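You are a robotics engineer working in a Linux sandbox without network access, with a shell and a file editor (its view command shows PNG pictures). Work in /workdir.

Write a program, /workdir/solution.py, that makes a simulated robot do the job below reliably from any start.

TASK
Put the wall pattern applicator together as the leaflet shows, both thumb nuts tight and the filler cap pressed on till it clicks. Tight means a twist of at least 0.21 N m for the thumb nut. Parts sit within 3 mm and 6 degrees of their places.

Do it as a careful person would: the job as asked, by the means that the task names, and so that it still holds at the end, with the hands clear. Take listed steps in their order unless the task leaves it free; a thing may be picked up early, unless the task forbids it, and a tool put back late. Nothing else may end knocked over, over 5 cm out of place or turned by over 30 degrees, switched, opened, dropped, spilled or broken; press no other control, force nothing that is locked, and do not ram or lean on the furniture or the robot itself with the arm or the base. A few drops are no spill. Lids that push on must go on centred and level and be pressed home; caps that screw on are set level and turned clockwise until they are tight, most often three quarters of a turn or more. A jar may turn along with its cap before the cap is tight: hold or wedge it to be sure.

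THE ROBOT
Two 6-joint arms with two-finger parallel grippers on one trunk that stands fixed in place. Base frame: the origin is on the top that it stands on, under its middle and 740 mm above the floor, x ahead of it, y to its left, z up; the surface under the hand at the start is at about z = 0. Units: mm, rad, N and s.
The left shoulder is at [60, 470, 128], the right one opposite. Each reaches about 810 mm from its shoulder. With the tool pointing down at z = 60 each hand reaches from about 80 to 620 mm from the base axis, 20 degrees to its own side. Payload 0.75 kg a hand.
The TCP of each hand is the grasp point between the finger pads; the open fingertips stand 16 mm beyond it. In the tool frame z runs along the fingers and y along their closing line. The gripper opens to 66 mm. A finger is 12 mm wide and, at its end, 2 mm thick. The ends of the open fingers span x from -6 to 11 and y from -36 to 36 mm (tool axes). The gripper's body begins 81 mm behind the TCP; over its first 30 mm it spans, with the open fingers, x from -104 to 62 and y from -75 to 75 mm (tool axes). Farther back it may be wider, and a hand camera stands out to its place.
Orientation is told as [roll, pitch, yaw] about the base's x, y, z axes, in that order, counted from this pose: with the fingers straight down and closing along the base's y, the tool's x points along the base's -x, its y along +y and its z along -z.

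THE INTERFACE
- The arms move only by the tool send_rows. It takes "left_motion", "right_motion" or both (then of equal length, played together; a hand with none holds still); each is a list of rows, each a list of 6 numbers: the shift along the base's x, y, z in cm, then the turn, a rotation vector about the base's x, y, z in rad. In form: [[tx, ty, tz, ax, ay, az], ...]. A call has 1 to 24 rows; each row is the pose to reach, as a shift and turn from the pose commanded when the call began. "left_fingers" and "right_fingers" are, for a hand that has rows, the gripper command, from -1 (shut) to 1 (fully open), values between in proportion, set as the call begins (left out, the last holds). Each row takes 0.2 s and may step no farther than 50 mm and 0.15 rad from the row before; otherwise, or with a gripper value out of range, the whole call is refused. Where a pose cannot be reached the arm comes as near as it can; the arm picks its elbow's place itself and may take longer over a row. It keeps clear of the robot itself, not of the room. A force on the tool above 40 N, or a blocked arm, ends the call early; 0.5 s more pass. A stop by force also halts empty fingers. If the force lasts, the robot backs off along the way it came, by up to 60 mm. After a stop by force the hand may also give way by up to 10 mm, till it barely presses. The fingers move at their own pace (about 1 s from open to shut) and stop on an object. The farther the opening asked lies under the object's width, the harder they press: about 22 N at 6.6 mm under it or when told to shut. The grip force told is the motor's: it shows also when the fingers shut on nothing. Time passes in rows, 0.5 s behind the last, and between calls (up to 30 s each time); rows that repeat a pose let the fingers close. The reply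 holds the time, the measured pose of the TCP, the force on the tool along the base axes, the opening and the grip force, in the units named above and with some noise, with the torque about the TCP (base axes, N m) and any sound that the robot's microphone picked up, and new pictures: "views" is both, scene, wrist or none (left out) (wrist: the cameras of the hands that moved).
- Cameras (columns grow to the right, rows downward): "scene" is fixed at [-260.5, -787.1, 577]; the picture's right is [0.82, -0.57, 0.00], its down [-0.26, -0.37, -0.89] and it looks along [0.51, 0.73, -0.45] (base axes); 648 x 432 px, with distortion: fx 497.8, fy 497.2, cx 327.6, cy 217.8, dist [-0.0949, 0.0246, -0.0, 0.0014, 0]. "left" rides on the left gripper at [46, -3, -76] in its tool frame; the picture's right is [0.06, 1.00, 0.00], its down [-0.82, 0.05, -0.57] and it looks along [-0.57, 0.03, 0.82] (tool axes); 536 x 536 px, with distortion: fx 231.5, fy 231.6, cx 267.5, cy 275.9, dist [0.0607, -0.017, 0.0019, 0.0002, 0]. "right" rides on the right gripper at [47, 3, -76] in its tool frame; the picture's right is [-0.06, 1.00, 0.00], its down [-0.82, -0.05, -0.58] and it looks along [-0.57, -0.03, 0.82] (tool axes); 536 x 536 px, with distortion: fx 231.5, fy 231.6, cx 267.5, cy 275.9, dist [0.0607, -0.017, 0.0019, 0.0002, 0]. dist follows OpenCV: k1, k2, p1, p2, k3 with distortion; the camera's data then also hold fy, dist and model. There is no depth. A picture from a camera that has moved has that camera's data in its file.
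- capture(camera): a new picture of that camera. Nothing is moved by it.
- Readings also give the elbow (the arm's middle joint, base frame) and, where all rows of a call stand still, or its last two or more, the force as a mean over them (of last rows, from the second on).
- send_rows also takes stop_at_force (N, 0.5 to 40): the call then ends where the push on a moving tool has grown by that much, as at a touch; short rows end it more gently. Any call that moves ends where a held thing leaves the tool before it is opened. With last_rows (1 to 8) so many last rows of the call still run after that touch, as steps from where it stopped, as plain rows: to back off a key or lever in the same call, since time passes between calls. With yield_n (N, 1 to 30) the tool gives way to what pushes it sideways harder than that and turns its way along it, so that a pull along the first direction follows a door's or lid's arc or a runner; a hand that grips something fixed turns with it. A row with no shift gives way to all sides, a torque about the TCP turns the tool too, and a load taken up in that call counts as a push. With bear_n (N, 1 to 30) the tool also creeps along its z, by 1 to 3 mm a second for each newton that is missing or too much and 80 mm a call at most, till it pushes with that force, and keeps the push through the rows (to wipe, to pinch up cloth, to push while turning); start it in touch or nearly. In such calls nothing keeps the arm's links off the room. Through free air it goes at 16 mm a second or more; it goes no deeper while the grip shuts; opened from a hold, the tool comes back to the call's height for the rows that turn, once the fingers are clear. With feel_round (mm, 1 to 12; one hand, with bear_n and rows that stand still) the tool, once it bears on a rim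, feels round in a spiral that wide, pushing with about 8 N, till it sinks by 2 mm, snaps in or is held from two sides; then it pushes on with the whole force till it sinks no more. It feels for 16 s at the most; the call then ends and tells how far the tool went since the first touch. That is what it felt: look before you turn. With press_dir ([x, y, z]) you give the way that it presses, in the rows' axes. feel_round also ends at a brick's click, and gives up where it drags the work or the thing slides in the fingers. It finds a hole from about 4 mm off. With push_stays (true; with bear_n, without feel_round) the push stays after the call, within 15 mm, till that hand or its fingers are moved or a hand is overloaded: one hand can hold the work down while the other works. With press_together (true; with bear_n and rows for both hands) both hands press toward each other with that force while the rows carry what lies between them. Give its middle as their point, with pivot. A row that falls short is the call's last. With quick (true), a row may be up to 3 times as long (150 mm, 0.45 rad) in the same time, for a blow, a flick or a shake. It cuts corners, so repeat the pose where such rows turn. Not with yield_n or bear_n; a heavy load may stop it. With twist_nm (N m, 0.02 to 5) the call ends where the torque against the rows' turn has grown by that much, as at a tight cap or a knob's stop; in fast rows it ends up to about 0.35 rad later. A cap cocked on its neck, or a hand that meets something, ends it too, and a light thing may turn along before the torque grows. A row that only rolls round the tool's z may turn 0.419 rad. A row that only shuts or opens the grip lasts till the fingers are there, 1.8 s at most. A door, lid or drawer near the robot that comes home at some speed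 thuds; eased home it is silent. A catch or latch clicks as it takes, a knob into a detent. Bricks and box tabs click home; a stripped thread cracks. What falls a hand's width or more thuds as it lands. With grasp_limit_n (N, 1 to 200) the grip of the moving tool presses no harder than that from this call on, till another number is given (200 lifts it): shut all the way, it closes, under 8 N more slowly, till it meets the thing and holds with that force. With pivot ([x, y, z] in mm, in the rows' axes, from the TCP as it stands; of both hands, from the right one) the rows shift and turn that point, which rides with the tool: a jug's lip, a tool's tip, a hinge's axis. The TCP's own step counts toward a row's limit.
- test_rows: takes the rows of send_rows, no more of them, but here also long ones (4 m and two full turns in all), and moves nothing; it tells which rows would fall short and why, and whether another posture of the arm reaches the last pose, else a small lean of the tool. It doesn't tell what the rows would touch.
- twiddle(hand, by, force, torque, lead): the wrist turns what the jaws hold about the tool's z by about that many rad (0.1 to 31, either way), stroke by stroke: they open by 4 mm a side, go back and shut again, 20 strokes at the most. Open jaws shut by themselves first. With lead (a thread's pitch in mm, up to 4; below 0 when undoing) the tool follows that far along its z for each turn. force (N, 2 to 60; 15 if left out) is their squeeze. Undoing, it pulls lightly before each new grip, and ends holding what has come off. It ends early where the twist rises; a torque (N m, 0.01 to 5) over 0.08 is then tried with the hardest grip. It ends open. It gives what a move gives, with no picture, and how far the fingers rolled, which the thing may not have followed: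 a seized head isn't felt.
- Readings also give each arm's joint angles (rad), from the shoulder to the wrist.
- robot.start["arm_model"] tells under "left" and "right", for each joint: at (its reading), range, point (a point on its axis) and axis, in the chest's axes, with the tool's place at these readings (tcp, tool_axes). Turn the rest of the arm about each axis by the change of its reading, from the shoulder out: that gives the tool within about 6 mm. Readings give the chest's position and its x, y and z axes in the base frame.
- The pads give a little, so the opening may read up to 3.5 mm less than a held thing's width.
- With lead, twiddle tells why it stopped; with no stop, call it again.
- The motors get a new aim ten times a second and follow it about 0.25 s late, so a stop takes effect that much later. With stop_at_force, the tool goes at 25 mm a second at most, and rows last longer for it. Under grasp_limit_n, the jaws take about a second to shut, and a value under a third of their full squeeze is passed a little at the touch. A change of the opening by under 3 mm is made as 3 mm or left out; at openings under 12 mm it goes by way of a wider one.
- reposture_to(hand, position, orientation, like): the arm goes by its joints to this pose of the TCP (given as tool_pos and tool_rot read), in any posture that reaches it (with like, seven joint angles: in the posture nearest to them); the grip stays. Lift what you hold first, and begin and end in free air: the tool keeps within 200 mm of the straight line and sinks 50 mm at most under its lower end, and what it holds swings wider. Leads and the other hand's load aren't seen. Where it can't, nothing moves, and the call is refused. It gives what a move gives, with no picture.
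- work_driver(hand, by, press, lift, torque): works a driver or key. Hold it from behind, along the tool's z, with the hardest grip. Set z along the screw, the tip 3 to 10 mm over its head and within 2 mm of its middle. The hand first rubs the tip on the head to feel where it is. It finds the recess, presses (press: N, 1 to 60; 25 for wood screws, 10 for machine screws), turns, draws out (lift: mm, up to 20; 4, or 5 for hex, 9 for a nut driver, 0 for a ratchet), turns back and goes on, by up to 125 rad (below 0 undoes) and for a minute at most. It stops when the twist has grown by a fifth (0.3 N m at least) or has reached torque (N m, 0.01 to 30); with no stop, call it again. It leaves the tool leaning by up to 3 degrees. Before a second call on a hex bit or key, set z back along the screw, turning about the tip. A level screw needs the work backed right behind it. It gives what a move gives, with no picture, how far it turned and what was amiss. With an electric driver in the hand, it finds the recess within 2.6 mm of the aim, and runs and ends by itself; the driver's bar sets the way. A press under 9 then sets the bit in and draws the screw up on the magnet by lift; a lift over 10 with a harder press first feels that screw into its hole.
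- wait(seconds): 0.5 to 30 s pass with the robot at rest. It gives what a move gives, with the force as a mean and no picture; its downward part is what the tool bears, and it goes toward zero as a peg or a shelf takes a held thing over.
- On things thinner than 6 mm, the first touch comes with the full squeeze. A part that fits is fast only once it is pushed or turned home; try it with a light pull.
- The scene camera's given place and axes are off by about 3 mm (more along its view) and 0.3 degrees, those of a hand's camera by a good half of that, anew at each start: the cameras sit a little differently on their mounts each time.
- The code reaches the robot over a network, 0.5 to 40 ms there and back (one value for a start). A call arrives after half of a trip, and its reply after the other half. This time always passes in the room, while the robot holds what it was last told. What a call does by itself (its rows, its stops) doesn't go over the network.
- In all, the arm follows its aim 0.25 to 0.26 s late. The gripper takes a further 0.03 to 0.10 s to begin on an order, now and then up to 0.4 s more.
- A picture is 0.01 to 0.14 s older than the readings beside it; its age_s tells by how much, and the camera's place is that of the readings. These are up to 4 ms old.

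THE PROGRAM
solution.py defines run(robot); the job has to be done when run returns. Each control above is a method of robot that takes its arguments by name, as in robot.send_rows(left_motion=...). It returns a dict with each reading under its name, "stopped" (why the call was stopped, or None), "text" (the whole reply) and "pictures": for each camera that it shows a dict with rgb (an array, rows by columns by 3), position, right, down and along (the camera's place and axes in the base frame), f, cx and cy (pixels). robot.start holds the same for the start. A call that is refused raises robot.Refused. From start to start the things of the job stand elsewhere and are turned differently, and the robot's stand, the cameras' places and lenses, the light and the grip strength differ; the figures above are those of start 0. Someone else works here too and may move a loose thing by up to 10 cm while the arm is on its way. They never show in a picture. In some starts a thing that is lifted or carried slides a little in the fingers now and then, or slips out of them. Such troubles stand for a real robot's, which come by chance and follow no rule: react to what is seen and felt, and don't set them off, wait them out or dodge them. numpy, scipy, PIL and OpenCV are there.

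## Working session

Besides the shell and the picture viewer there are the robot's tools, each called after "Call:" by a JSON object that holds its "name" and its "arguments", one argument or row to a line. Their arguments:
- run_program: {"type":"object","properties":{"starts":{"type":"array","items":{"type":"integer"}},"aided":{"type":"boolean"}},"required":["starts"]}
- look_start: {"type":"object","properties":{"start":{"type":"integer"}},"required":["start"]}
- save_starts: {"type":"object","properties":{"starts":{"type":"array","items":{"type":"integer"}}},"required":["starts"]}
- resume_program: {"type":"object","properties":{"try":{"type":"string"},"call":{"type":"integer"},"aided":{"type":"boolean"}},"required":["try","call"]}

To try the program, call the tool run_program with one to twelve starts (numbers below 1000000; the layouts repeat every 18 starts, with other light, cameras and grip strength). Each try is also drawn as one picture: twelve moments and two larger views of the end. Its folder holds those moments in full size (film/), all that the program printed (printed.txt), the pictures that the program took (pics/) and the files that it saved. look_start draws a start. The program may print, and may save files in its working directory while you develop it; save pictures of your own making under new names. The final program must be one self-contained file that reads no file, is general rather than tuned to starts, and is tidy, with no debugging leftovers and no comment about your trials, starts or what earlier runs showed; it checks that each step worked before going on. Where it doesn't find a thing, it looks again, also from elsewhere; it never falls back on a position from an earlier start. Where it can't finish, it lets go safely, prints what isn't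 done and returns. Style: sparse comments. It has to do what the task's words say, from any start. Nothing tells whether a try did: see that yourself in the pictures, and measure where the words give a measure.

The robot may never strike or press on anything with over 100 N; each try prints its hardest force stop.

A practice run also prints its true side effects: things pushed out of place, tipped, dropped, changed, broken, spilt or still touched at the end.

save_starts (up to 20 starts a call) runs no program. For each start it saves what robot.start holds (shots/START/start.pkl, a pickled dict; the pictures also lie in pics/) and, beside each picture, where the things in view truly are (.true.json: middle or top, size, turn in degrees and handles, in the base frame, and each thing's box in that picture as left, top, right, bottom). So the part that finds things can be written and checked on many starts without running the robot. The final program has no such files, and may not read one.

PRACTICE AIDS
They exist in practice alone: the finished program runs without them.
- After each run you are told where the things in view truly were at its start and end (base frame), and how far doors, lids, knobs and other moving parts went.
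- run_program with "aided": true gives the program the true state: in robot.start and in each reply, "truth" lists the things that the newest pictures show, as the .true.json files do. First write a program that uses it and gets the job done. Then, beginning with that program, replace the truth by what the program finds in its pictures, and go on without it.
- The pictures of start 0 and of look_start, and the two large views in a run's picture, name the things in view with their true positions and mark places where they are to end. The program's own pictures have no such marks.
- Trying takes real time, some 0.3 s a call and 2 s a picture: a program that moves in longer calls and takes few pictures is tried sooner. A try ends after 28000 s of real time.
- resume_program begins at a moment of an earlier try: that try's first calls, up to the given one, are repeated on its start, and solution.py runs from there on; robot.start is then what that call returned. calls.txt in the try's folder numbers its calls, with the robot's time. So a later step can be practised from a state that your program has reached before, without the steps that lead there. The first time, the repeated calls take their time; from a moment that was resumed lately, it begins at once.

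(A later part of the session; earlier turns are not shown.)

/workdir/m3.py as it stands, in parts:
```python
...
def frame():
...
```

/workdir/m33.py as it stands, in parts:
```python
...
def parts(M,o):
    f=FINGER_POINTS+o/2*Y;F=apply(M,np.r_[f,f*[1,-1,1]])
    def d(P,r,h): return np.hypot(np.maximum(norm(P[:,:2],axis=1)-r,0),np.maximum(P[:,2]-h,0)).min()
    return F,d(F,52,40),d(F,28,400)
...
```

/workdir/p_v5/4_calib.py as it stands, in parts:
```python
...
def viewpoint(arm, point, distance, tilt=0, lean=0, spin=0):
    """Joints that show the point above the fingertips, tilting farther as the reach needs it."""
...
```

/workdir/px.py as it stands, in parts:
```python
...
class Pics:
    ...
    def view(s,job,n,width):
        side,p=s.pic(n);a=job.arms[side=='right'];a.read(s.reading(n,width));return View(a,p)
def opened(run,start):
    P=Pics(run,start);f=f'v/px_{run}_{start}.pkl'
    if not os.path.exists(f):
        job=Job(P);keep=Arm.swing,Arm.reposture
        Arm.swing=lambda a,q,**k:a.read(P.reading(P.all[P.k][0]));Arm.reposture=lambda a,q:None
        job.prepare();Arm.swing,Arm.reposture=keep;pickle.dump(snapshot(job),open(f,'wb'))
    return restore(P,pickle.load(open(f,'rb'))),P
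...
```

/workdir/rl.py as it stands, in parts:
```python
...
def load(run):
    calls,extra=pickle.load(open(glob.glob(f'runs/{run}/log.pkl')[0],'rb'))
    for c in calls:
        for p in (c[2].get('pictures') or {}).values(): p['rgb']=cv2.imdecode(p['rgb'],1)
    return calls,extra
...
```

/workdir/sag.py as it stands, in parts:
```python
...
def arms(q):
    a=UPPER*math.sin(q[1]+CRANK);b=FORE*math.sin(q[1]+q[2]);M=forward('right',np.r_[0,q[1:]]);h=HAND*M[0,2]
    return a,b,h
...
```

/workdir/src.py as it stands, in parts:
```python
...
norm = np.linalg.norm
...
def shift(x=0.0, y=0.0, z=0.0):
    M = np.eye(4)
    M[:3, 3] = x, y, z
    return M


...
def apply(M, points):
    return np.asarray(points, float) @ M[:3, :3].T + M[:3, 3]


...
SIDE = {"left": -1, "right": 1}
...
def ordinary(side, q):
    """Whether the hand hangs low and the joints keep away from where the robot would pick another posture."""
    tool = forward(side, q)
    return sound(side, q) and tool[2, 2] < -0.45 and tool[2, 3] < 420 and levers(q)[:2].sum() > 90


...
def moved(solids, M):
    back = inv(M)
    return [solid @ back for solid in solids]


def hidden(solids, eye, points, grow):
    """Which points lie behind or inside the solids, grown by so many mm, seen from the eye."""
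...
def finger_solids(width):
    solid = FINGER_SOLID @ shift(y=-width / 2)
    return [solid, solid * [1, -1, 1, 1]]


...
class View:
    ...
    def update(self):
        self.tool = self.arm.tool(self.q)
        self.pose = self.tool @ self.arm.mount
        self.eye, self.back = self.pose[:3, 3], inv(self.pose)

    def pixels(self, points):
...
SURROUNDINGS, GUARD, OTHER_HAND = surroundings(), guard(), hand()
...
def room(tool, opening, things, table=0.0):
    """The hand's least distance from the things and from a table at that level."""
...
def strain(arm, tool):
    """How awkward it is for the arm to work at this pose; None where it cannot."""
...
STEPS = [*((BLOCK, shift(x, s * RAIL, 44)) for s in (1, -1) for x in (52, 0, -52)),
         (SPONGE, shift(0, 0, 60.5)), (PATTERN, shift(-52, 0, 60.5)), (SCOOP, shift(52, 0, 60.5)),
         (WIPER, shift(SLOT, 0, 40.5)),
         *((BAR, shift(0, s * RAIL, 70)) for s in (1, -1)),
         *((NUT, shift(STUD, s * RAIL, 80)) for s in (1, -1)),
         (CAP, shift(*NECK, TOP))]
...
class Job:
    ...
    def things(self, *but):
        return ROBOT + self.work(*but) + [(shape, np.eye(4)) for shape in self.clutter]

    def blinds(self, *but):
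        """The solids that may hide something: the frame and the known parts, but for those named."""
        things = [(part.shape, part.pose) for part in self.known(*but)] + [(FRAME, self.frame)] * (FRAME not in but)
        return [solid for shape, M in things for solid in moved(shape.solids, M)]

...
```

View /workdir/v/b.png

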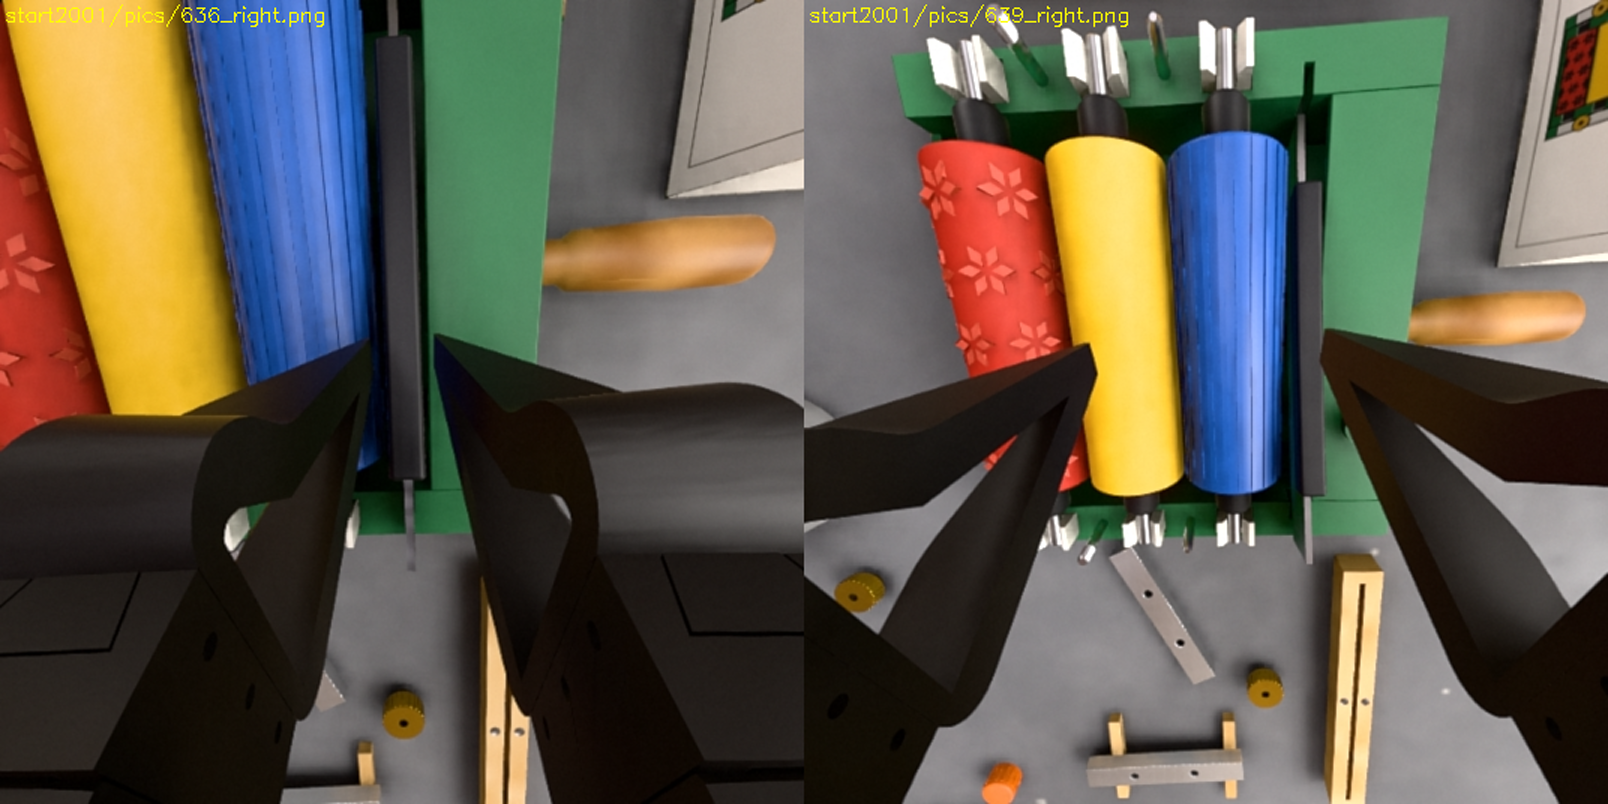

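View /workdir/v/c.png

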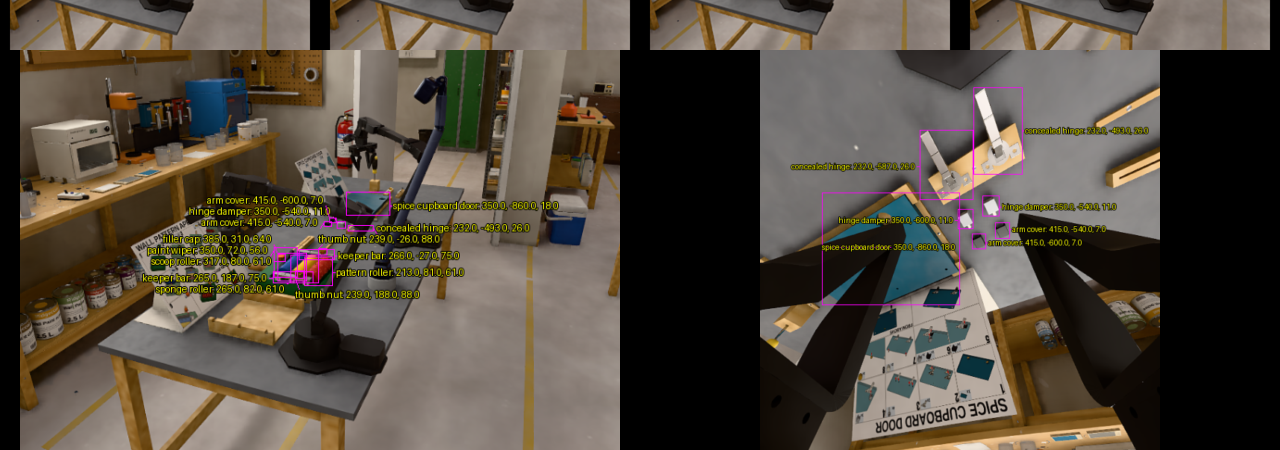

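```bash
cd /workdir && cat dev0.py dev1.py dev4.py; sed -n 120,195p p/5_plan.py; grep -n "def viewpoint" -A16 p/*.py | cut -d- -f3- | head -40
```

```text
import pickle, traceback
np.set_printoptions(precision=2, suppress=True, linewidth=170)
class Tap:
    """records every call"""
    def __init__(s, robot):
        s.r = robot; s.start = robot.start; s.Refused = robot.Refused; s.calls = [('start', {}, s.strip(robot.start))]
    def strip(s, d):
        d = dict(d)
        if d.get('pictures'): d['pictures'] = {k: {**v, 'rgb': cv2.imencode('.png', v['rgb'])[1]} for k, v in d['pictures'].items()}
        return d
    def __getattr__(s, name):
        def f(**kw):
            r = getattr(s.r, name)(**kw); s.calls.append((name, kw, s.strip(r)))
            if (r.get('t') or 0) > LIMIT[0]: raise RuntimeError('dev time limit')
            return r
        return f
LIMIT = [2800]; LOG = []; TAP = [None]; TXT = []; SNAPS = {}
def trace_log(tag, *a):
    n = len(TAP[0].calls) - 1 if TAP[0] else 0
    if len(a) > 2 and isinstance(a[1], View):
        part, v, f = a[:3]
        LOG.append((n, tag, part.kind.name if part else 'frame', v.arm.side, v.tool, v.pose, v.width, f.pose))
        a = (part.kind.name if part else '', 'score %.2f/%d' % (f.score, f.count), *[x * [1, 1, 1, 57.3, 57.3, 57.3] for x in a[3:]])
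    TXT.append(' '.join([str(n), tag] + [('%.2f' % x if isinstance(x, float) else str(x)) for x in a]))
KINDS = {'bearing block': BLOCK, 'keeper bar': BAR, 'paint wiper': WIPER, 'thumb nut': NUT, 'filler cap': CAP, 'pattern roller': PATTERN, 'sponge roller': SPONGE, 'scoop roller': SCOOP}
def say(arm): return [l for l in arm.text.split('\n') if not l.startswith(('left_', 'right_', 'chest', 'left j', 'right j', 't:'))]
def truth_near(point):
    T = [c[2]['truth'] for c in TAP[0].calls if 'truth' in c[2]][-32:] if TAP[0] else []
    for some in T[::-1]:
        t = min(some, key=lambda t: norm(np.array(t['centre']) - point), default=None)
        if t and norm(np.array(t['centre']) - point) < 25: return '%s %s yaw %s tilt %s' % (t['name'], t['centre'], t['yaw'], t['tilt'])
def snapshot(job):
    return dict(frame=job.frame.tolist(), parts=[(None if p.pose is None else p.pose.tolist(), p.known, p.seated) for p in job.parts],
                arms=[dict(fix=a.fix.tolist(), mount=a.mount.tolist(), command=a.command.tolist(), parked=a.parked) for a in job.arms],
                clutter=[c.cloud.astype(int).tolist() for c in job.clutter], decoys={k: v.astype(int).tolist() for k, v in job.decoys.items() if k != 'bare'})
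def restore(robot, S):
    job = Job.__new__(Job); job.frame = np.array(S['frame']); job.arms = []; job.letdowns = []; job.snags = []; job.goal = (None, None); job.clutter = []; job.daring = 0
    job.parts = [Part(kind) for kind, _ in STEPS] + [Part(STAND)]
    for p, (M, known, seated) in zip(job.parts, S['parts']): p.pose, p.known, p.seated = None if M is None else np.array(M), known, seated; p.last = p.pose
    job.decoys = {k: np.array(v, float).reshape(-1, 2) for k, v in S.get('decoys', {t: [] for t in TINTS}).items()}
    for c in S['clutter']:
        if c: job.clutter.append(Shape(1)); job.clutter[-1].cloud = np.array(c, float)
    for side, A in zip(SIDE, S['arms']):
        a = Arm.__new__(Arm); a.robot, a.side, a.clicked, a.origin = robot, side, False, None; a.read(robot.start); a.checks = 2; a.sightings = []; a.load = a.hold = a.held = None
        a.fix, a.mount, a.command, a.parked = np.array(A['fix']), np.array(A['mount']), np.array(A['command']), A['parked']; job.arms.append(a)
    return job
_mount = Job.mount
def mount(job, kind, seat):
    C = TAP[0].calls; n = max(k for k, c in enumerate(C) if c[0] not in ('capture', 'test_rows')); step = next(k for k, s in enumerate(STEPS) if s[1] is seat)
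    SNAPS[step] = dict(snapshot(job), call=n, step=step); trace_log('STEP', step, kind.name, 't', C[n][2]['t'])
    return _mount(job, kind, seat)
Job.mount = mount
def logged(main):
    def run(robot):
        robot = TAP[0] = Tap(robot)
        try: main(robot)
        except Exception: trace_log('CRASH', traceback.format_exc())
        finally: open('log.txt', 'w').write('\n'.join(TXT) + '\n'); pickle.dump((robot.calls, (LOG, SNAPS)), open('log.pkl', 'wb'))
    return run
run = logged(run)
def main(robot):
    job = Job(robot); job.prepare()
    for kind, seat in STEPS:
        try: job.mount(kind, seat)
        except Trouble as e: print('FAILED', kind.name, e); trace_log('FAILED', kind.name, e); job.empty_hands()
    for arm in job.arms: job.park(arm)
run = logged(main)

# test harness: takes up the flat wiper with several holds, then seats it from a tilted hold
def main(robot):
    job = Job(robot); job.prepare(); wiper = job.parts[9]; trace_log('STEP', 9, 'wiper')
    for tilt in 0, 20, 35, 0:
        try:
            if not wiper.known: job.seek(wiper)
            takes = job.some(wiper, [m for m in job.takes(wiper) if m.hold.width > 40 and abs(m.hold.cost - 1 - tilt / 20) < .01], 1)
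            trace_log('TEST', tilt, [(m.arm.side, m.cost, m.hold.pose[1, 3]) for m in takes])
            for m in takes:
                job.sight(m.arm, wiper, wiper.pose @ m.hold.pose)
                job.pick(m.arm, wiper, m.hold); m.arm.withdraw(45)
                job.put_down(m.arm, m.arm.origin)
        except Trouble as e: trace_log('TROUBLE', e); job.empty_hands()
    if int(abs(job.frame[0, 3]) * 1000) % 3: WIPER.holds = [h for h in WIPER.holds if h.width < 40 or h.cost > 1.5]
    try: job.mount(*STEPS[9])
    except Trouble as e: print('FAILED', e); trace_log('FAILED', e); job.empty_hands()
LIMIT[0] = 900
run = logged(main)

def trunk(margin):
    """The robot's trunk, a mast that leans backwards."""
    shape = Shape(1)
    shape.barrel((0, 0, 0), 52 + margin, 40 + margin)
    for z in range(0, 440, 40):
        shape.barrel((min(0, 0.37 * (95 - z)), 0, z), 29 + margin, 40)
    return shape


def body():
    """The robot's trunk and the feet of its arms."""
    shape = trunk(0)
    for side, (radius, height) in itertools.product(SIDE, ((105, 25), (78, 87), (63, 170))):
        shape.barrel((*shoulder(side)[:2], 0), radius, height)
    return shape


def guard():
    """The space round its trunk and its arms' feet that the robot keeps its hands out of."""
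    shape = trunk(6)
    for side, (z, radius, height) in itertools.product(SIDE, ((0, 109, 25), (30, 119, 57))):
        shape.barrel((*shoulder(side)[:2], z), radius, height)
    return shape


def hand():
    shape = Shape(1)
    for box in *PALM, ((-16, -45, -25), (17, 45, 17)), ((-27, -55, -75), (25, 55, -25)):
        shape.box(*box, grain=12)
    return shape


SURROUNDINGS, GUARD, OTHER_HAND = surroundings(), guard(), hand()
ROBOT = [(body(), np.eye(4)), (GUARD, np.eye(4))]
FINGER_POINTS = np.array([FINGER[a] + t * (FINGER[b] - FINGER[a]) for t in np.linspace(0, 1, 9)
                          for a, b in ((0, 1), (2, 3), (2, 4), (3, 5), (0, 6), (1, 7))])


def room(tool, opening, things, table=0.0):
    """The hand's least distance from the things and from a table at that level."""
    fingers = FINGER_POINTS + opening / 2 * Y
    points = apply(tool, np.r_[fingers, fingers * [1, -1, 1], PALM_CORNERS])
    least = points[:, 2].min() - table
    solids, wrist = finger_solids(opening) + PALM_SOLIDS, apply(tool, -100 * Z)
    for shape, M in things:
        if norm(apply(M, shape.middle) - wrist) < shape.radius + 175:
            cloud = apply(inv(tool) @ M, shape.cloud)
            cloud = cloud[(np.abs(cloud[:, :2]) < 125).all(1) & (cloud[:, 2] < 36)]
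            if len(cloud):
                least = min(least, clearance(solids, cloud), clearance(shape.solids, apply(inv(M), points)))
    return least


def passable(tool, opening, things, table, least):
    return all(room(shift(*up * way_out(tool)) @ tool, opening, things, table) > least for up in (0, 12, 30))


def table_under(part, pose):
    """The lowest level that the fingers may come to at this part; they may brush the table beside a long one."""
    return min(0, apply(pose, part.shape.cloud)[:, 2].min()) - 3 * part.kind.long


def workable(tool):
    return tool[2, 2] < -0.55 and abs(tool[2, 1]) < 0.65


def strain(arm, tool):
    """How awkward it is for the arm to work at this pose; None where it cannot."""
    low = arm.solve(tool, -0.04)
    if low is None or not sound(arm.side, low) or arm.solve(shift(z=30) @ tool, -0.02) is None:
        return None
    margin = np.minimum(low - LOW, HIGH - low)
    gap = room(forward(arm.side, low), 36, ROBOT[1:], -np.inf) if norm(tool[:2, 3]) < 135 else np.inf
    return ((0.12 / (margin + 0.05)).clip(0.25).sum() - 1.5 + (low[5] / 2.5) ** 2 + 6 * max(0, 1.2 - low[2]) ** 2
            + 3.5 * (1 + tool[2, 2]) + 0.25 * max(0, 12 - gap))
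p/4_calib.py:21:def viewpoint(arm, point, distance, tilt=0, lean=0, spin=0):
    """Joints that show the point above the fingertips, tilting farther as the reach needs it."""
    for more in range(0, 65, 5):
        R = outward(heading(arm, point), (tilt + more) * DEG, lean * DEG, spin * DEG)
        q = arm.solve(placed(R, point - R[:3, :3] @ (arm.mount[:3, 3] + distance * np.array([-0.15, 0, 0.99]))))
        if q is not None and q[2] > 0.65:
            return q
    return None


def find_mount(arm, views):
    """Finds how the camera sits on the hand from the fingers' outline."""
    blend = copy.copy(views[0])
    blend.rgb = np.mean([view.rgb for view in views], 0)
    guesses = [blend.pose @ shift(*offset) @ blend.back @ blend.tool
               for offset in itertools.product((-4, -2, 0, 2, 4), (-4, -2, 0, 2, 4), (-3, 3))]
    found = best_fit(finger_shape(blend.width), guesses, [blend], [2, 2, 2, 0.002, 0.002, 0.002],
```

```bash
cd /workdir && cat p/6_find.py; cat lg.py
```

```text
# ---------------------------------------------------------------- finding things

CELL = 3


class Overview:
    """The tints that some views show, as seen from straight above."""

    def __init__(self, views, centre=(360, 0), reach=(390, 640)):
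        self.views, self.levels = views, {}
        spans = (np.arange(c - r, c + r, CELL) for c, r in zip(centre, reach))
        self.cells = np.stack(np.meshgrid(*spans, indexing="ij"), -1)

    def layer(self, tint, z):
        if z not in self.levels:
            grid = np.dstack([self.cells, np.full(self.cells.shape[:2], z)])
            total, weights = 0, 1e-9
            for view in self.views:
                pixels = view.pixels(grid)
                tints = view.tints_at(pixels)
                weight = view.sample(view.free, pixels) * (300 / norm(grid - view.eye, axis=-1)) ** 4
                weight *= 1 - 0.9 * tints[..., TINTS["green"]]
                total, weights = total + tints * weight[..., None], weights + weight
            self.levels[z] = (total / weights[..., None]).astype(np.float16)
        return self.levels[z][..., TINTS[tint]].astype(np.float32)

    def covered(self, things, z, margin=0):
        """The cells where the things reach above the level z."""
        mask = np.zeros(self.cells.shape[:2], np.uint8)
        for shape, M in things:
            for corners in shape.bulks:
                corners = apply(M, corners)
                if corners[:, 2].max() > z:
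                    cells = np.round((corners[:, :2] - self.cells[0, 0]) / CELL).astype(np.int32)
                    cv2.fillConvexPoly(mask, cv2.convexHull(cells[:, ::-1].copy()), 1)
        return cv2.dilate(mask, np.ones((2 * margin + 1,) * 2)) > 0

    def peaks(self, patch, lift, count, things):
        """Poses where the tint stands out in the patch's outline, off the things, with how well it does."""
        z = patch.level + lift
        layer, bare = self.layer(patch.tint, z), self.layer("bare", z)
        span = np.arange(-(patch.length // 2 // CELL) - 4, patch.length // 2 // CELL + 5) * CELL
        x, y = np.meshgrid(span, span, indexing="ij")
        yaws = np.arange(0, 180, 3) * DEG if patch.length > patch.width else [0]
        merits = []
        for a in yaws:
            along, across = x * math.cos(a) + y * math.sin(a), y * math.cos(a) - x * math.sin(a)
            out = np.maximum(abs(along) - patch.length / 2, abs(across) - patch.width / 2)
            out = out if len(yaws) > 1 else np.hypot(x, y) - patch.width / 2
            inner, ring = out < -1, (out > 3) & (out < 10)
            merits.append(cv2.filter2D(layer, -1, inner / inner.sum() - ring / ring.sum())
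                          * cv2.filter2D(0.5 + 0.5 * bare, -1, ring / ring.sum()))
        merit, yaw = np.max(merits, 0) * ~self.covered(things, lift + 9), np.argmax(merits, 0)
        tops = np.argwhere((merit >= cv2.dilate(merit, np.ones((9, 9)))) & (merit > 0.05))
        tops = sorted(map(tuple, tops), key=lambda top: -merit[top])[:count]
        return [(merit[top], shift(*self.cells[top], lift) @ turn(yaws[yaw[top]] * Z)) for top in tops]

    def clutter(self, things):
        """Whatever else stands on the table, as clouds of points."""
        clouds = []
        for z, top in (5, 8), (14, 18), (35, 38), (50, 60):
            mask = ((self.layer("bare", z) < 0.25) & ~self.covered(things, 0, 3 + z // 3)).astype(np.uint8)
            mask = cv2.morphologyEx(mask, cv2.MORPH_OPEN, np.ones((3, 3)))
            inside = cv2.erode(mask, np.ones((3, 3)))
            inside[::4, ::4] = 0
            clouds += [(*cell, top) for cell in self.cells[mask > inside]]
        clouds, shapes = np.array(clouds, float).reshape(-1, 3), []
        for tile in np.unique(clouds[:, :2] // 150, axis=0):
            shapes.append(Shape(1))
            shapes[-1].cloud = clouds[(clouds[:, :2] // 150 == tile).all(1)]
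        return shapes


def evidence(found):
    """How strongly a fit speaks for its pose; parts mostly stand upright."""
    return (found.score - 0.4) * math.sqrt(found.count) * (1.15 if found.pose[2, 2] > 0.95 else 1)


def recognise(kind, guesses, views, blinds):
    """The guess that fits best in the nearest views, and how well; the views need not quite agree."""
    middle = apply(guesses[0], kind.shape.middle)
    outline = apply(guesses[0], kind.shape.cloud[::7])

    def worth(view):
        return (view.shows(outline) & ~hidden(blinds, view.eye, outline, 0)).mean() ** 3 / norm(view.eye - middle)

    views = [view for view in sorted(views, key=worth)[-3:] if worth(view) > 1e-4]
    if not views:
        return 0, guesses[0]
    upright = [M for M in guesses if M[2, 2] > 0.95]
    trials = [[fit(kind.shape, search(kind.shape, [M], [view], 3, 1)[0], [view], [2, 2, 0.3, 0.01, 0.01, 0.08],
                   (2, 1.5), blinds, shift(*apply(M, kind.shape.middle))) for view in views]
              for some in (upright, [M for M in guesses if M[2, 2] <= 0.95])
              for M in search(kind.shape, some, views, 15 if kind.long else 9, 1.5, 2, slack=2)]
    fits = max(trials, key=lambda fits: sum(map(evidence, fits)))
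    return np.mean([found.score * found.count / (found.count + 5) for found in fits]), fits[-1].pose


def candidates(kind, count, overview, lifts, things, blinds):
    """Poses in which the overview may show things of that kind, each with its merit."""
    found = []
    for lift in lifts:
        for merit, M in overview.peaks(kind.patch, lift, 3 * count + 3, things):
            score, pose = recognise(kind, [M @ stance for stance in kind.stances], overview.views, blinds)
            found.append((score * min(1, 0.4 + 2 * merit) + 0.25 * merit - 0.05 * (lift not in kind.lifts), pose))
    return found


def measure(part, views, blinds):
    """The part's pose from close by, whichever way it lies."""
    kind, shape, middle = part.kind, part.shape, part.middle
    x, y, _ = (part.pose @ inv(kind.lengthwise))[:3, 0]
    foot = shift(*middle[:2], apply(part.pose, shape.cloud)[:, 2].min()) @ turn(math.atan2(y, x) * Z)
    swings = (-0.03, 0, 0.03) if kind.long else (-0.12, 0, 0.12)
    near = [shift(*middle + z * Z) @ turn(a * Z) @ shift(*-middle) @ part.pose for a in swings for z in range(-8, 9, 4)]
    far = [shift(z=z) @ foot @ stance for stance in kind.stances for z in (-3, 3, -foot[2, 3])[:2 + (foot[2, 3] > 6)]]

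    def fitted(M, tilts=(0.005, 0.005), reaches=(4, 3, 2, 1.5)):
        return fit(shape, M, views, [4, 4, 4, *tilts, 0.2], reaches, blinds, placed(foot, apply(M, shape.middle)))

    guesses = search(shape, near, views, 14, 1) + search(shape, far, views, 14, 1, 4)
    best = max(map(fitted, guesses), key=evidence)
    pivot = placed(foot, apply(best.pose, shape.middle))
    roll = 0.005 if kind is BAR and np.abs(best.pose[2, 1:3]).min() < 0.2 else 0.2
    tips = [0 * X, roll * X, -roll * X, *(s * (0.05 if kind.long else 0.2) * Y for s in (-1, 1))]
    tipped = [pivot @ turn(tip) @ inv(pivot) @ best.pose for tip in tips]
    if best.score < 0.6 and not kind.long:
        anyhow = [shift(*middle[:2], 1) @ kind.grounded(turn(v)) for v in Rotation.random(1200, 1).as_rotvec()]
        tipped += search(shape, anyhow, views, 14, 1.5, 12)
    tipped = max((fitted(M, (roll, 0.2), (7, 5, 3, 2, 1.5)) for M in tipped), key=evidence)
    if evidence(tipped) > (1.5 if kind is WIPER else 1.12) * evidence(best) + 0.5 * (not kind.long):
        best = tipped

    def explained(found):
        sunk = min(0, apply(found.pose, shape.cloud)[:, 2].min())
        return ((found.score - (0.15 if kind is NUT else 0.4)) * found.count - sunk ** 2 / 8
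                + 2 * found.pose[:3, 2] @ part.pose[:3, 2])

    # end for end, a small part has much the same outline; the edges within it decide
    ends = [best.pose @ shift(z=2 * shape.middle[2] + z) @ turn(math.pi * X) for z in (0, 6, -6) if not kind.long]
    ends = [found for found in (fitted(M, (0.02, 0.02)) for M in ends) if found.score > 0.45]
    return max([best, *ends], key=explained)
"""python3 lg.py run step [maxlines] [grep-out]"""
import sys,re
L=open(f'runs/{sys.argv[1]}/log.txt').read().split('\n');on=False;out=[]
for l in L:
    w=l.split()
    if len(w)>2 and w[1]=='STEP': on=w[2] in sys.argv[2].split(',')
    if on and not(len(sys.argv)>4 and len(w)>1 and w[1] in sys.argv[4].split(',')): out.append(re.sub(r'\[ ','[',re.sub(r' +',' ',l)).replace('; the commanded pose is now the measured one','')[:170])
print('\n'.join(out[:int(sys.argv[3]) if len(sys.argv)>3 else 60]))
```

```bash
cd /workdir && sed -n 1,142p p/0_base.py | grep -v '^$' | sed -n 14,130p; sed -n 1,20p p/4_calib.py; cat mock.py
```

```text
from scipy.spatial import ConvexHull, KDTree
from scipy.spatial.transform import Rotation
X, Y, Z = np.eye(3)
DEG = math.pi / 180
norm = np.linalg.norm
class Trouble(Exception):
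    """A step did not work out."""
# ---------------------------------------------------------------- poses
def shift(x=0.0, y=0.0, z=0.0):
    M = np.eye(4)
    M[:3, 3] = x, y, z
    return M
def turn(vector):
    M = np.eye(4)
    M[:3, :3] = cv2.Rodrigues(np.array(vector, float))[0]
    return M
def exp(d):
    M = turn(d[3:])
    M[:3, 3] = d[:3]
    return M
def log(M):
    return np.r_[M[:3, 3], Rotation.from_matrix(M[:3, :3]).as_rotvec()]
def inv(M):
    N = np.eye(4)
    N[:3, :3] = M[:3, :3].T
    N[:3, 3] = -M[:3, 3] @ M[:3, :3]
    return N
def apply(M, points):
    return np.asarray(points, float) @ M[:3, :3].T + M[:3, 3]
def placed(M, point):
    """The orientation of M at another point."""
    N = M.copy()
    N[:3, 3] = point
    return N
def apart(A, B):
    """Distance and angle between two poses."""
    cos = (np.sum(A[:3, :3] * B[:3, :3]) - 1) / 2
    return norm(A[:3, 3] - B[:3, 3]), math.acos(min(1, max(-1, cos)))
DOWN = turn(math.pi * Y)
# ---------------------------------------------------------------- kinematics
SIDE = {"left": -1, "right": 1}
UPPER, FORE, HAND = math.hypot(59.5, 300), 300.0, 199.8
CRANK = math.atan2(59.5, 300)
LOW = np.array([-3.0, -1.75, 0.33, -2.9, 0.25, -2.97])
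HIGH = np.array([3.0, 1.2, 3.03, 2.9, 2.15, 2.97])
STIFFNESS = np.array([43, 265, 190, 78, 37, 10.4])  # N m per rad
def shoulder(side):
    return np.array([60.0, -470.0 * SIDE[side], 128.0])
def forward(side, q):
    s = SIDE[side]
    return (shift(*shoulder(side)) @ turn(s * q[0] * Z) @ turn(q[1] * Y) @ shift(59.5, 0, 300)
            @ turn(q[2] * Y) @ shift(z=FORE) @ turn(s * q[3] * Z) @ turn(q[4] * Y)
            @ turn(s * q[5] * Z) @ shift(z=HAND))
def inverse(side, M):
    s = SIDE[side]
    x, y, z = M[:3, 3] - HAND * M[:3, 2] - shoulder(side)
    cos = (x * x + y * y + z * z - UPPER ** 2 - FORE ** 2) / (2 * UPPER * FORE)
    if abs(cos) > 1:
        return None
    bend, waist = math.acos(cos), math.atan2(y, x)
    lift = math.atan2(math.hypot(x, y), z) - math.atan2(FORE * math.sin(bend), UPPER + FORE * cos)
    ca, sa, cb, sb = math.cos(waist), math.sin(waist), math.cos(lift + bend), math.sin(lift + bend)
    W = np.array([[ca * cb, sa * cb, -sb], [-sa, ca, 0], [ca * sb, sa * sb, cb]]) @ M[:3, :3]
    return np.array([s * waist, lift - CRANK, bend + CRANK, s * math.atan2(W[1, 2], W[0, 2]),
                     math.acos(min(1, max(-1, W[2, 2]))), s * math.atan2(W[2, 1], -W[2, 0])])
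def levers(q):
    """How far the upper arm, the forearm and the hand each reach out."""
    pitch = q[1] + q[2]
    return np.array([UPPER * math.sin(q[1] + CRANK), FORE * math.sin(pitch),
                     HAND * (math.sin(pitch) * math.cos(q[4]) + math.cos(pitch) * math.cos(q[3]) * math.sin(q[4]))])
def sound(side, q):
    """Whether the elbow is still bent and the forearm keeps off the trunk."""
    foot, way = shoulder(side)[:2], np.array([math.cos(q[0]), SIDE[side] * math.sin(q[0])])
    return q[2] > 0.45 and norm(foot + min(-foot @ way, levers(q)[:2].sum()) * way) > 62
def ordinary(side, q):
    """Whether the hand hangs low and the joints keep away from where the robot would pick another posture."""
    tool = forward(side, q)
    return sound(side, q) and tool[2, 2] < -0.45 and tool[2, 3] < 420 and levers(q)[:2].sum() > 90
def sag(q):
    """How far each joint's aim has to lead it to bear the arm's weight."""
    upper, fore, hand = levers(q)
    return -1e-5 * np.array([0, 6.4 * upper + 2.9 * fore + 1.1 * hand, 3.6 * fore + 1.7 * hand, 0, 3.3 * hand, 0])
def friction(q):
    """Half of each joint's dead band; it grows with the load on the joint."""
    upper, fore, _ = levers(q)
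    return 1e-3 * np.array([5.2, 1.5 + 0.023 * max(upper + fore, 150), 1.3 + 0.026 * max(fore, 120), 2.5, 2.0, 3.0])


# ---------------------------------------------------------------- calibration

def heading(arm, point):
    x, y, _ = point - shoulder(arm.side)
    return math.atan2(y, x)


def outward(azimuth, tilt=0.0, lean=0.0, spin=0.0):
    """Tool orientation that points down, tilted away along the azimuth."""
    return turn(azimuth * Z) @ turn(-tilt * Y) @ turn(lean * X) @ turn(spin * Z) @ DOWN


def around_shoulder(arm, azimuth, radius, z, tilt=0):
    a = SIDE[arm.side] * azimuth * DEG
    x, y, _ = shoulder(arm.side)
    return placed(outward(a, tilt * DEG), (x + radius * math.cos(a), y + radius * math.sin(a), z))


"""ideal robot: python3 mock.py <layout start> [-v]"""
from rp import *
import sys,glob
class Mock:
    class Refused(Exception): pass
    def __init__(s,last):
        s.start=dict(last);s.r=dict(last);s.calls=[('start',{},s.r)];s.rows=0;s.worst={};s.r['stopped']=None;s.r['t']=0;s.tag=''
    def bind(s,job): s.job=job;s.cmd={a.side:a.command.copy() for a in job.arms};s.nut=0
    def send_rows(s,**kw):
        side='left' if 'left_motion' in kw else 'right';rows=kw[side+'_motion'];arm=[a for a in s.job.arms if a.side==side][0]
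        assert 1<=len(rows)<=24,len(rows)
        r=s.r=dict(s.r);r['text']='';r['stopped']=None;c0=prev=s.cmd[side];q=arm.q
        for row in rows:
            M=placed(turn(row[3:])@c0,c0[:3,3]+10*np.array(row[:3]));d,a=apart(prev,M)
            pure=d<1e-6 and norm(log(inv(prev)@M)[3:5])<1e-2
            if d>50 or a>(.419 if pure else .15): raise s.Refused('row too long %.1f %.3f'%(d,a))
            prev=M;aim=inverse(side,M)
            if aim is None: r['text']='out of reach';prev=forward(side,q+sag(q));break
            aim[5]+=2*math.pi*round((q[5]-aim[5])/2/math.pi)
            e=aim-q-sag(q);q=q+np.sign(e)*np.maximum(abs(e)-friction(q),0)
            things=[t for t in s.job.things(arm.load,s.part)]+[(OTHER_HAND,o.tool()) for o in s.job.arms if o is not arm]
            if s.check:
                g=room(arm.tool(q),r[side+'_gripper_width'],things);k=s.tag
                if g<s.worst.get(k,(1,))[0]: s.worst[k]=(round(g,1),side,arm.tool(q)[:3,3].round(),sys._getframe(4).f_code.co_name,sys._getframe(5).f_code.co_name)
        if 'twist_nm' in kw:
            s.nut+=1
            if s.nut%3==0: r['stopped']='the torque grew'
        s.cmd[side]=prev if not r['stopped'] else forward(side,q+sag(q));s.rows+=len(rows);r['t']+=.2*len(rows)+.5
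        M=forward(side,q);r[side+'_tool_pos']=M[:3,3];r[side+'_tool_rot']=Rotation.from_matrix((M@inv(DOWN))[:3,:3]).as_euler('xyz');r[side+'_joint angles']=np.insert(q,2,0)
        if side+'_fingers' in kw:
            w=(kw[side+'_fingers']+1)*33
            if w==0 and sys._getframe(2).f_code.co_name=='grip': w=s.width-1
            r[side+'_gripper_width']=w
        s.calls.append(('send_rows',kw,r));return r
class FV:
    def __init__(s,arm): s.tool=arm.tool()
Arm.look=lambda arm:FV(arm)
src.measure=lambda part,views,blinds:Fit(part.pose,1,100,None)
src.best_fit=lambda shape,guesses,*a,**k:Fit(guesses[len(guesses)//2],1,100,None)
Job.see_load=lambda *a:1
Job.see_frame=lambda job,v:job.frame
def locate(job,arm,part,seat,within=0): part.pose=job.frame@seat;return True
Job.locate=locate
Arm.tighten=lambda *a:True
_sp=Arm.spring
def spring(arm,*a): arm.clicked=True;return _sp(arm,*a)
Arm.spring=spring
src.fit=lambda shape,M,*a,**k:Fit(M,1,100,None)
_pick=Job.pick
def pick(job,arm,part,hold,**k): arm.robot.width=hold.width;arm.robot.part=part;return _pick(job,arm,part,hold,**k)
Job.pick=pick
def seek(job,part): raise SystemExit('seek')
Job.seek=seek
def setup(n,check=True):
    S,last=pickle.load(open(glob.glob(f'v/stock_*{n}.pkl')[0],'rb'));r=Mock(last);job=restore(r,S);r.bind(job);src.TAP[0]=r;r.part=None;r.check=check;src.TXT.clear();return r,job
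if __name__=='__main__':
    n=sys.argv[1];r,job=setup(n);t0=time.time();out=[]
    for k,(kind,seat) in enumerate(STEPS):
        r.tag=k;m=len(src.TXT);t=time.time()
        try: job.mount(kind,seat)
        except Trouble as e: out.append(f'\n  FAIL {k} {kind.name} {e}');continue
        L=src.TXT[m:];P=[l.split() for l in L if ' plan ' in l]
        out.append('%d:%s%s'%(k,''.join(('L' if 'left' in p else 'R') if 'True' in p else ('l' if 'left' in p else 'r') for p in P),'(%ds)'%(time.time()-t) if time.time()-t>8 else ''))
        out+=['\n  '+l+'\n' for l in L if 'TROUBLE' in l][:2]
    print(n,'sim %ds cpu %ds'%(r.r['t'],time.time()-t0),*out,{k:v for k,v in r.worst.items() if v[0]<0 and v[3] not in ('put_down','let_down') and k not in (9,14) and v[0]<-1})
    if '-v' in sys.argv: print('\n'.join(l for l in src.TXT if ' plan ' in l or 'STEP' in l or 'TROU' in l))
```

```bash
cd /workdir && sed -n 40,99p p/4_calib.py; cat > w3.py <<'EOF'
from px import *
W=pickle.load(open('v/w1.pkl','rb'))
seat=STEPS[9][1];C=[]
for (run,start),L in W.items():
    job,P=opened(run,start)
    for p,(k,s) in zip(job.parts[:9],STEPS): p.pose,p.known=job.frame@s,True
    job.parts[9].known=False
    for n,side,y,z,tilt in (L[:2] if start==2001 else L[:1]):
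        v=P.view(job,n,11.3);C.append((job,v.arm,v.tool,v))
print([(j.frame[:2,3].round().tolist(),round(math.degrees(math.atan2(j.frame[1,0],j.frame[0,0])))) for j,*_ in C])
R=[]
for dy,distance,tilt,lean,spin in itertools.product((30,70),(200,240,280),(10,25,40),(15,25,35,45),(-90,-60,-30,0,30)):
    out=[]
    for job,arm,tool,v in C:
        other=job.arms[arm is job.arms[0]];s=SIDE[other.side];g=shift(z=29.5)@job.frame@seat
        q=viewpoint(other,apply(g,(0,0,22))-dy*s*Y,distance,tilt,-s*lean,s*spin)
        if q is None or not ordinary(other.side,q): out.append((0,0,9,0,0));continue
        M=other.tool(q);r=room(M,66,job.things()+[(OTHER_HAND,tool)]);st=strain(other,M)
        u=copy.copy(v);u.arm=other;u.q=q;u.width=66;u.update()
        E=apply(g,[(0,y,z) for y,z in((106,5),(106,30),(69,40),(-106,5),(-106,30),(-69,40))])
        px=u.pixels(E);ok=(px>10).all(1)&(px<525).all(1)&~hidden(moved(finger_solids(66),M),u.eye,E,2)&~hidden(moved(OTHER_HAND.solids,tool),u.eye,E,0)&~hidden(job.blinds(),u.eye,E,0)
        gain=norm(u.pixels(E+Y)-px,axis=1)*ok
        out.append((min(r,60),gain.mean(),9 if st is None else st,min(gain[:3].mean(),gain[3:].mean()),abs((E.mean(0)-u.eye)[1])/norm(E.mean(0)-u.eye)))
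    out=np.array(out);R.append(((dy,distance,tilt,lean,spin),(out[:,0]>35).mean(),out[:,0].min(),out[:,1].mean(),out[:,2].mean(),out[:,3].mean(),out[:,4].mean()))
for r in sorted(R,key=lambda r:-(r[1]*2+r[3]+r[5]-.1*r[4]))[:25]: print(r[0],np.round(r[1:],2))
EOF
timeout 550 python3 w3.py 2>&1 | tail -28
```

```text
        arm.mount = inv(found.pose) @ blend.pose


def frame_outline(views):
    """Rough middle and turn (but for quarter turns) of the green frame."""
    x, y = np.meshgrid(np.arange(0, 800, 4.0), np.arange(-600, 600, 4.0))
    grid = np.stack([x, y, np.full_like(x, TOP - 10)], -1)
    votes, seen = 0, 0
    for view in views:
        pixels = view.pixels(grid)
        free = view.sample(view.free, pixels)
        votes, seen = votes + free * view.tints_at(pixels)[..., TINTS["green"]], seen + free
    mask = cv2.morphologyEx((votes > 0.45 * seen).astype(np.uint8), cv2.MORPH_OPEN, np.ones((7, 7)))
    n, labels, stats, _ = cv2.connectedComponentsWithStats(mask)
    if n < 2 or stats[1:, 4].max() < 1200:
        return None
    middle, _, angle = cv2.minAreaRect(grid[labels == 1 + stats[1:, 4].argmax()][:, :2].astype(np.float32))
    return shift(*middle) @ turn(angle * DEG * Z)


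def sight_frame(view, guesses, wide):
    """Fits the frame in one picture and keeps the result to calibrate that arm."""
    if wide:
        tips = [(0, 0, 0), (0.05, 0, 0), (-0.05, 0, 0), (0, 0.05, 0), (0, -0.05, 0)]
        eye = shift(*view.eye)
        guesses = [eye @ turn(tip) @ inv(eye) @ M @ turn(a * Z)
                   for M in guesses for tip in tips for a in np.arange(-0.09, 0.1, 0.03)]
        guesses = [placed(M, (*view.ground(view.pixels(M[:3, 3]), 0)[0, :2], 0)) for M in guesses]
    guesses = search(FRAME, guesses, [view], 44 if wide else 14, 2, 4 if wide else 1)
    M = best_fit(FRAME, guesses, [view], [15] * 3 + [0.06] * 3, reaches=(8, 6, 4, 3, 2)).pose
    found = fit(FRAME, M, [view], [15] * 3 + [0.06] * 3, (2, 1.5), axes=M)
    if found.score < 0.65 or found.count < 150:
        return None
    lever = inv(found.pose) @ view.pose
    carry = np.block([[np.eye(3), np.cross(np.eye(3), lever[:3, 3])], [np.zeros((3, 3)), np.eye(3)]])
    spread = np.linalg.inv(found.information) + carry @ np.diag([0.25 ** 2] * 3 + [6e-4 ** 2] * 3) @ carry.T
    view.arm.sightings.append((view.q, lever, np.linalg.cholesky(np.linalg.inv(spread)).T))
    return found.pose


def calibrate(arms, frame):
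    """Fits each arm's errors and the frame's pose to all sightings; returns that pose."""
    doubt = np.r_[[0.05] * 6, [4] * 3, [0.6] * 3, [0.003] * 3]

    def pose(x):
        return shift(*x[:2]) @ turn(x[2] * Z)

    def misfit(x):
        out = []
        for arm, fix in zip(arms, x[3:].reshape(2, -1)):
            out.append(fix / doubt)
            for q, lever, weight in arm.sightings:
                out.append(weight @ log(lever @ inv(arm.tool(q, fix) @ arm.mount) @ pose(x)))
        return np.concatenate(out)

    start = np.r_[frame[:2, 3], math.atan2(frame[1, 0], frame[0, 0]), arms[0].fix, arms[1].fix]
    x = least_squares(misfit, start, loss="soft_l1", f_scale=3, x_scale=np.r_[5, 5, 0.02, doubt, doubt],
                      ftol=1e-3, max_nfev=15).x
    arms[0].fix, arms[1].fix = x[3:].reshape(2, -1)
    return pose(x)
[([318.0, 81.0], 1), ([311.0, 81.0], 0), ([321.0, 80.0], 0), ([315.0, 182.0], 1), ([311.0, -23.0], -1), ([313.0, 77.0], 0), ([311.0, 28.0], 0), ([262.0, 82.0], 0), ([263.0, 26.0], 0), ([319.0, -22.0], -1), ([262.0, 82.0], 0), ([262.0, 82.0], 0), ([309.0, 81.0], 0), ([316.0, 80.0], 0), ([263.0, 26.0], 0), ([266.0, 129.0], 0), ([321.0, 80.0], 0), ([260.0, -71.0], 0), ([317.0, 81.0], 0), ([264.0, 130.0], 0)]
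(70, 280, 40, 25, -60) [ 1.   40.87  0.84  1.71  0.74  0.35]
(30, 280, 40, 25, -60) [ 1.   39.29  0.8   1.69  0.67  0.26]
(30, 280, 25, 35, -30) [ 1.   36.44  0.81  1.5   0.63  0.1 ]
(70, 240, 40, 25, -60) [0.9  9.95 0.88 1.7  0.66 0.39]
(70, 280, 25, 35, -30) [ 0.95 34.97  0.78  1.35  0.61  0.19]
(70, 280, 25, 35, -60) [ 0.7  30.43  0.99  1.58  0.88  0.12]
(70, 280, 40, 25, -30) [ 1.   46.38  0.73  1.41  0.52  0.42]
(30, 240, 40, 35, 30) [0.85 8.95 1.11 1.41 0.41 0.33]
(70, 240, 40, 25, -30) [ 0.9  16.97  0.82  1.41  0.54  0.45]
(30, 280, 40, 25, -30) [ 0.95 24.84  0.75  1.41  0.47  0.33]
(70, 280, 40, 35, -60) [0.75 0.   0.89 2.4  0.76 0.21]
(70, 280, 40, 35, -30) [0.85 0.   0.75 2.1  0.61 0.27]
(70, 280, 25, 25, -60) [ 0.85 24.36  0.74  1.16  0.53  0.23]
(70, 240, 40, 35, 30) [0.9  6.33 0.85 1.39 0.33 0.43]
(30, 240, 40, 25, 30) [ 0.9  -5.25  1.01  1.14  0.14  0.45]
(30, 280, 40, 15, -90) [ 0.9  25.01  0.7   1.7   0.49  0.33]
(70, 280, 25, 35, 30) [ 0.95 26.72  0.72  1.1   0.28  0.29]
(70, 240, 40, 35, -60) [ 0.75 20.8   0.87  2.05  0.62  0.26]
(30, 280, 40, 15, -60) [ 0.9  21.12  0.69  1.37  0.43  0.39]
(70, 280, 25, 25, -30) [ 0.95 31.76  0.64  0.88  0.31  0.31]
(30, 280, 40, 25, 30) [ 0.9  18.33  0.86  1.12  0.22  0.44]
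(30, 280, 40, 25, -90) [ 0.9  28.89  0.69  2.07  0.44  0.2 ]
(30, 280, 40, 35, -60) [0.75 0.   0.82 3.14 0.71 0.09]
(30, 240, 40, 25, -60) [0.55 7.72 0.93 1.69 0.8  0.28]
(30, 280, 40, 25, 0) [ 0.9  21.94  0.74  1.22  0.22  0.4 ]
```

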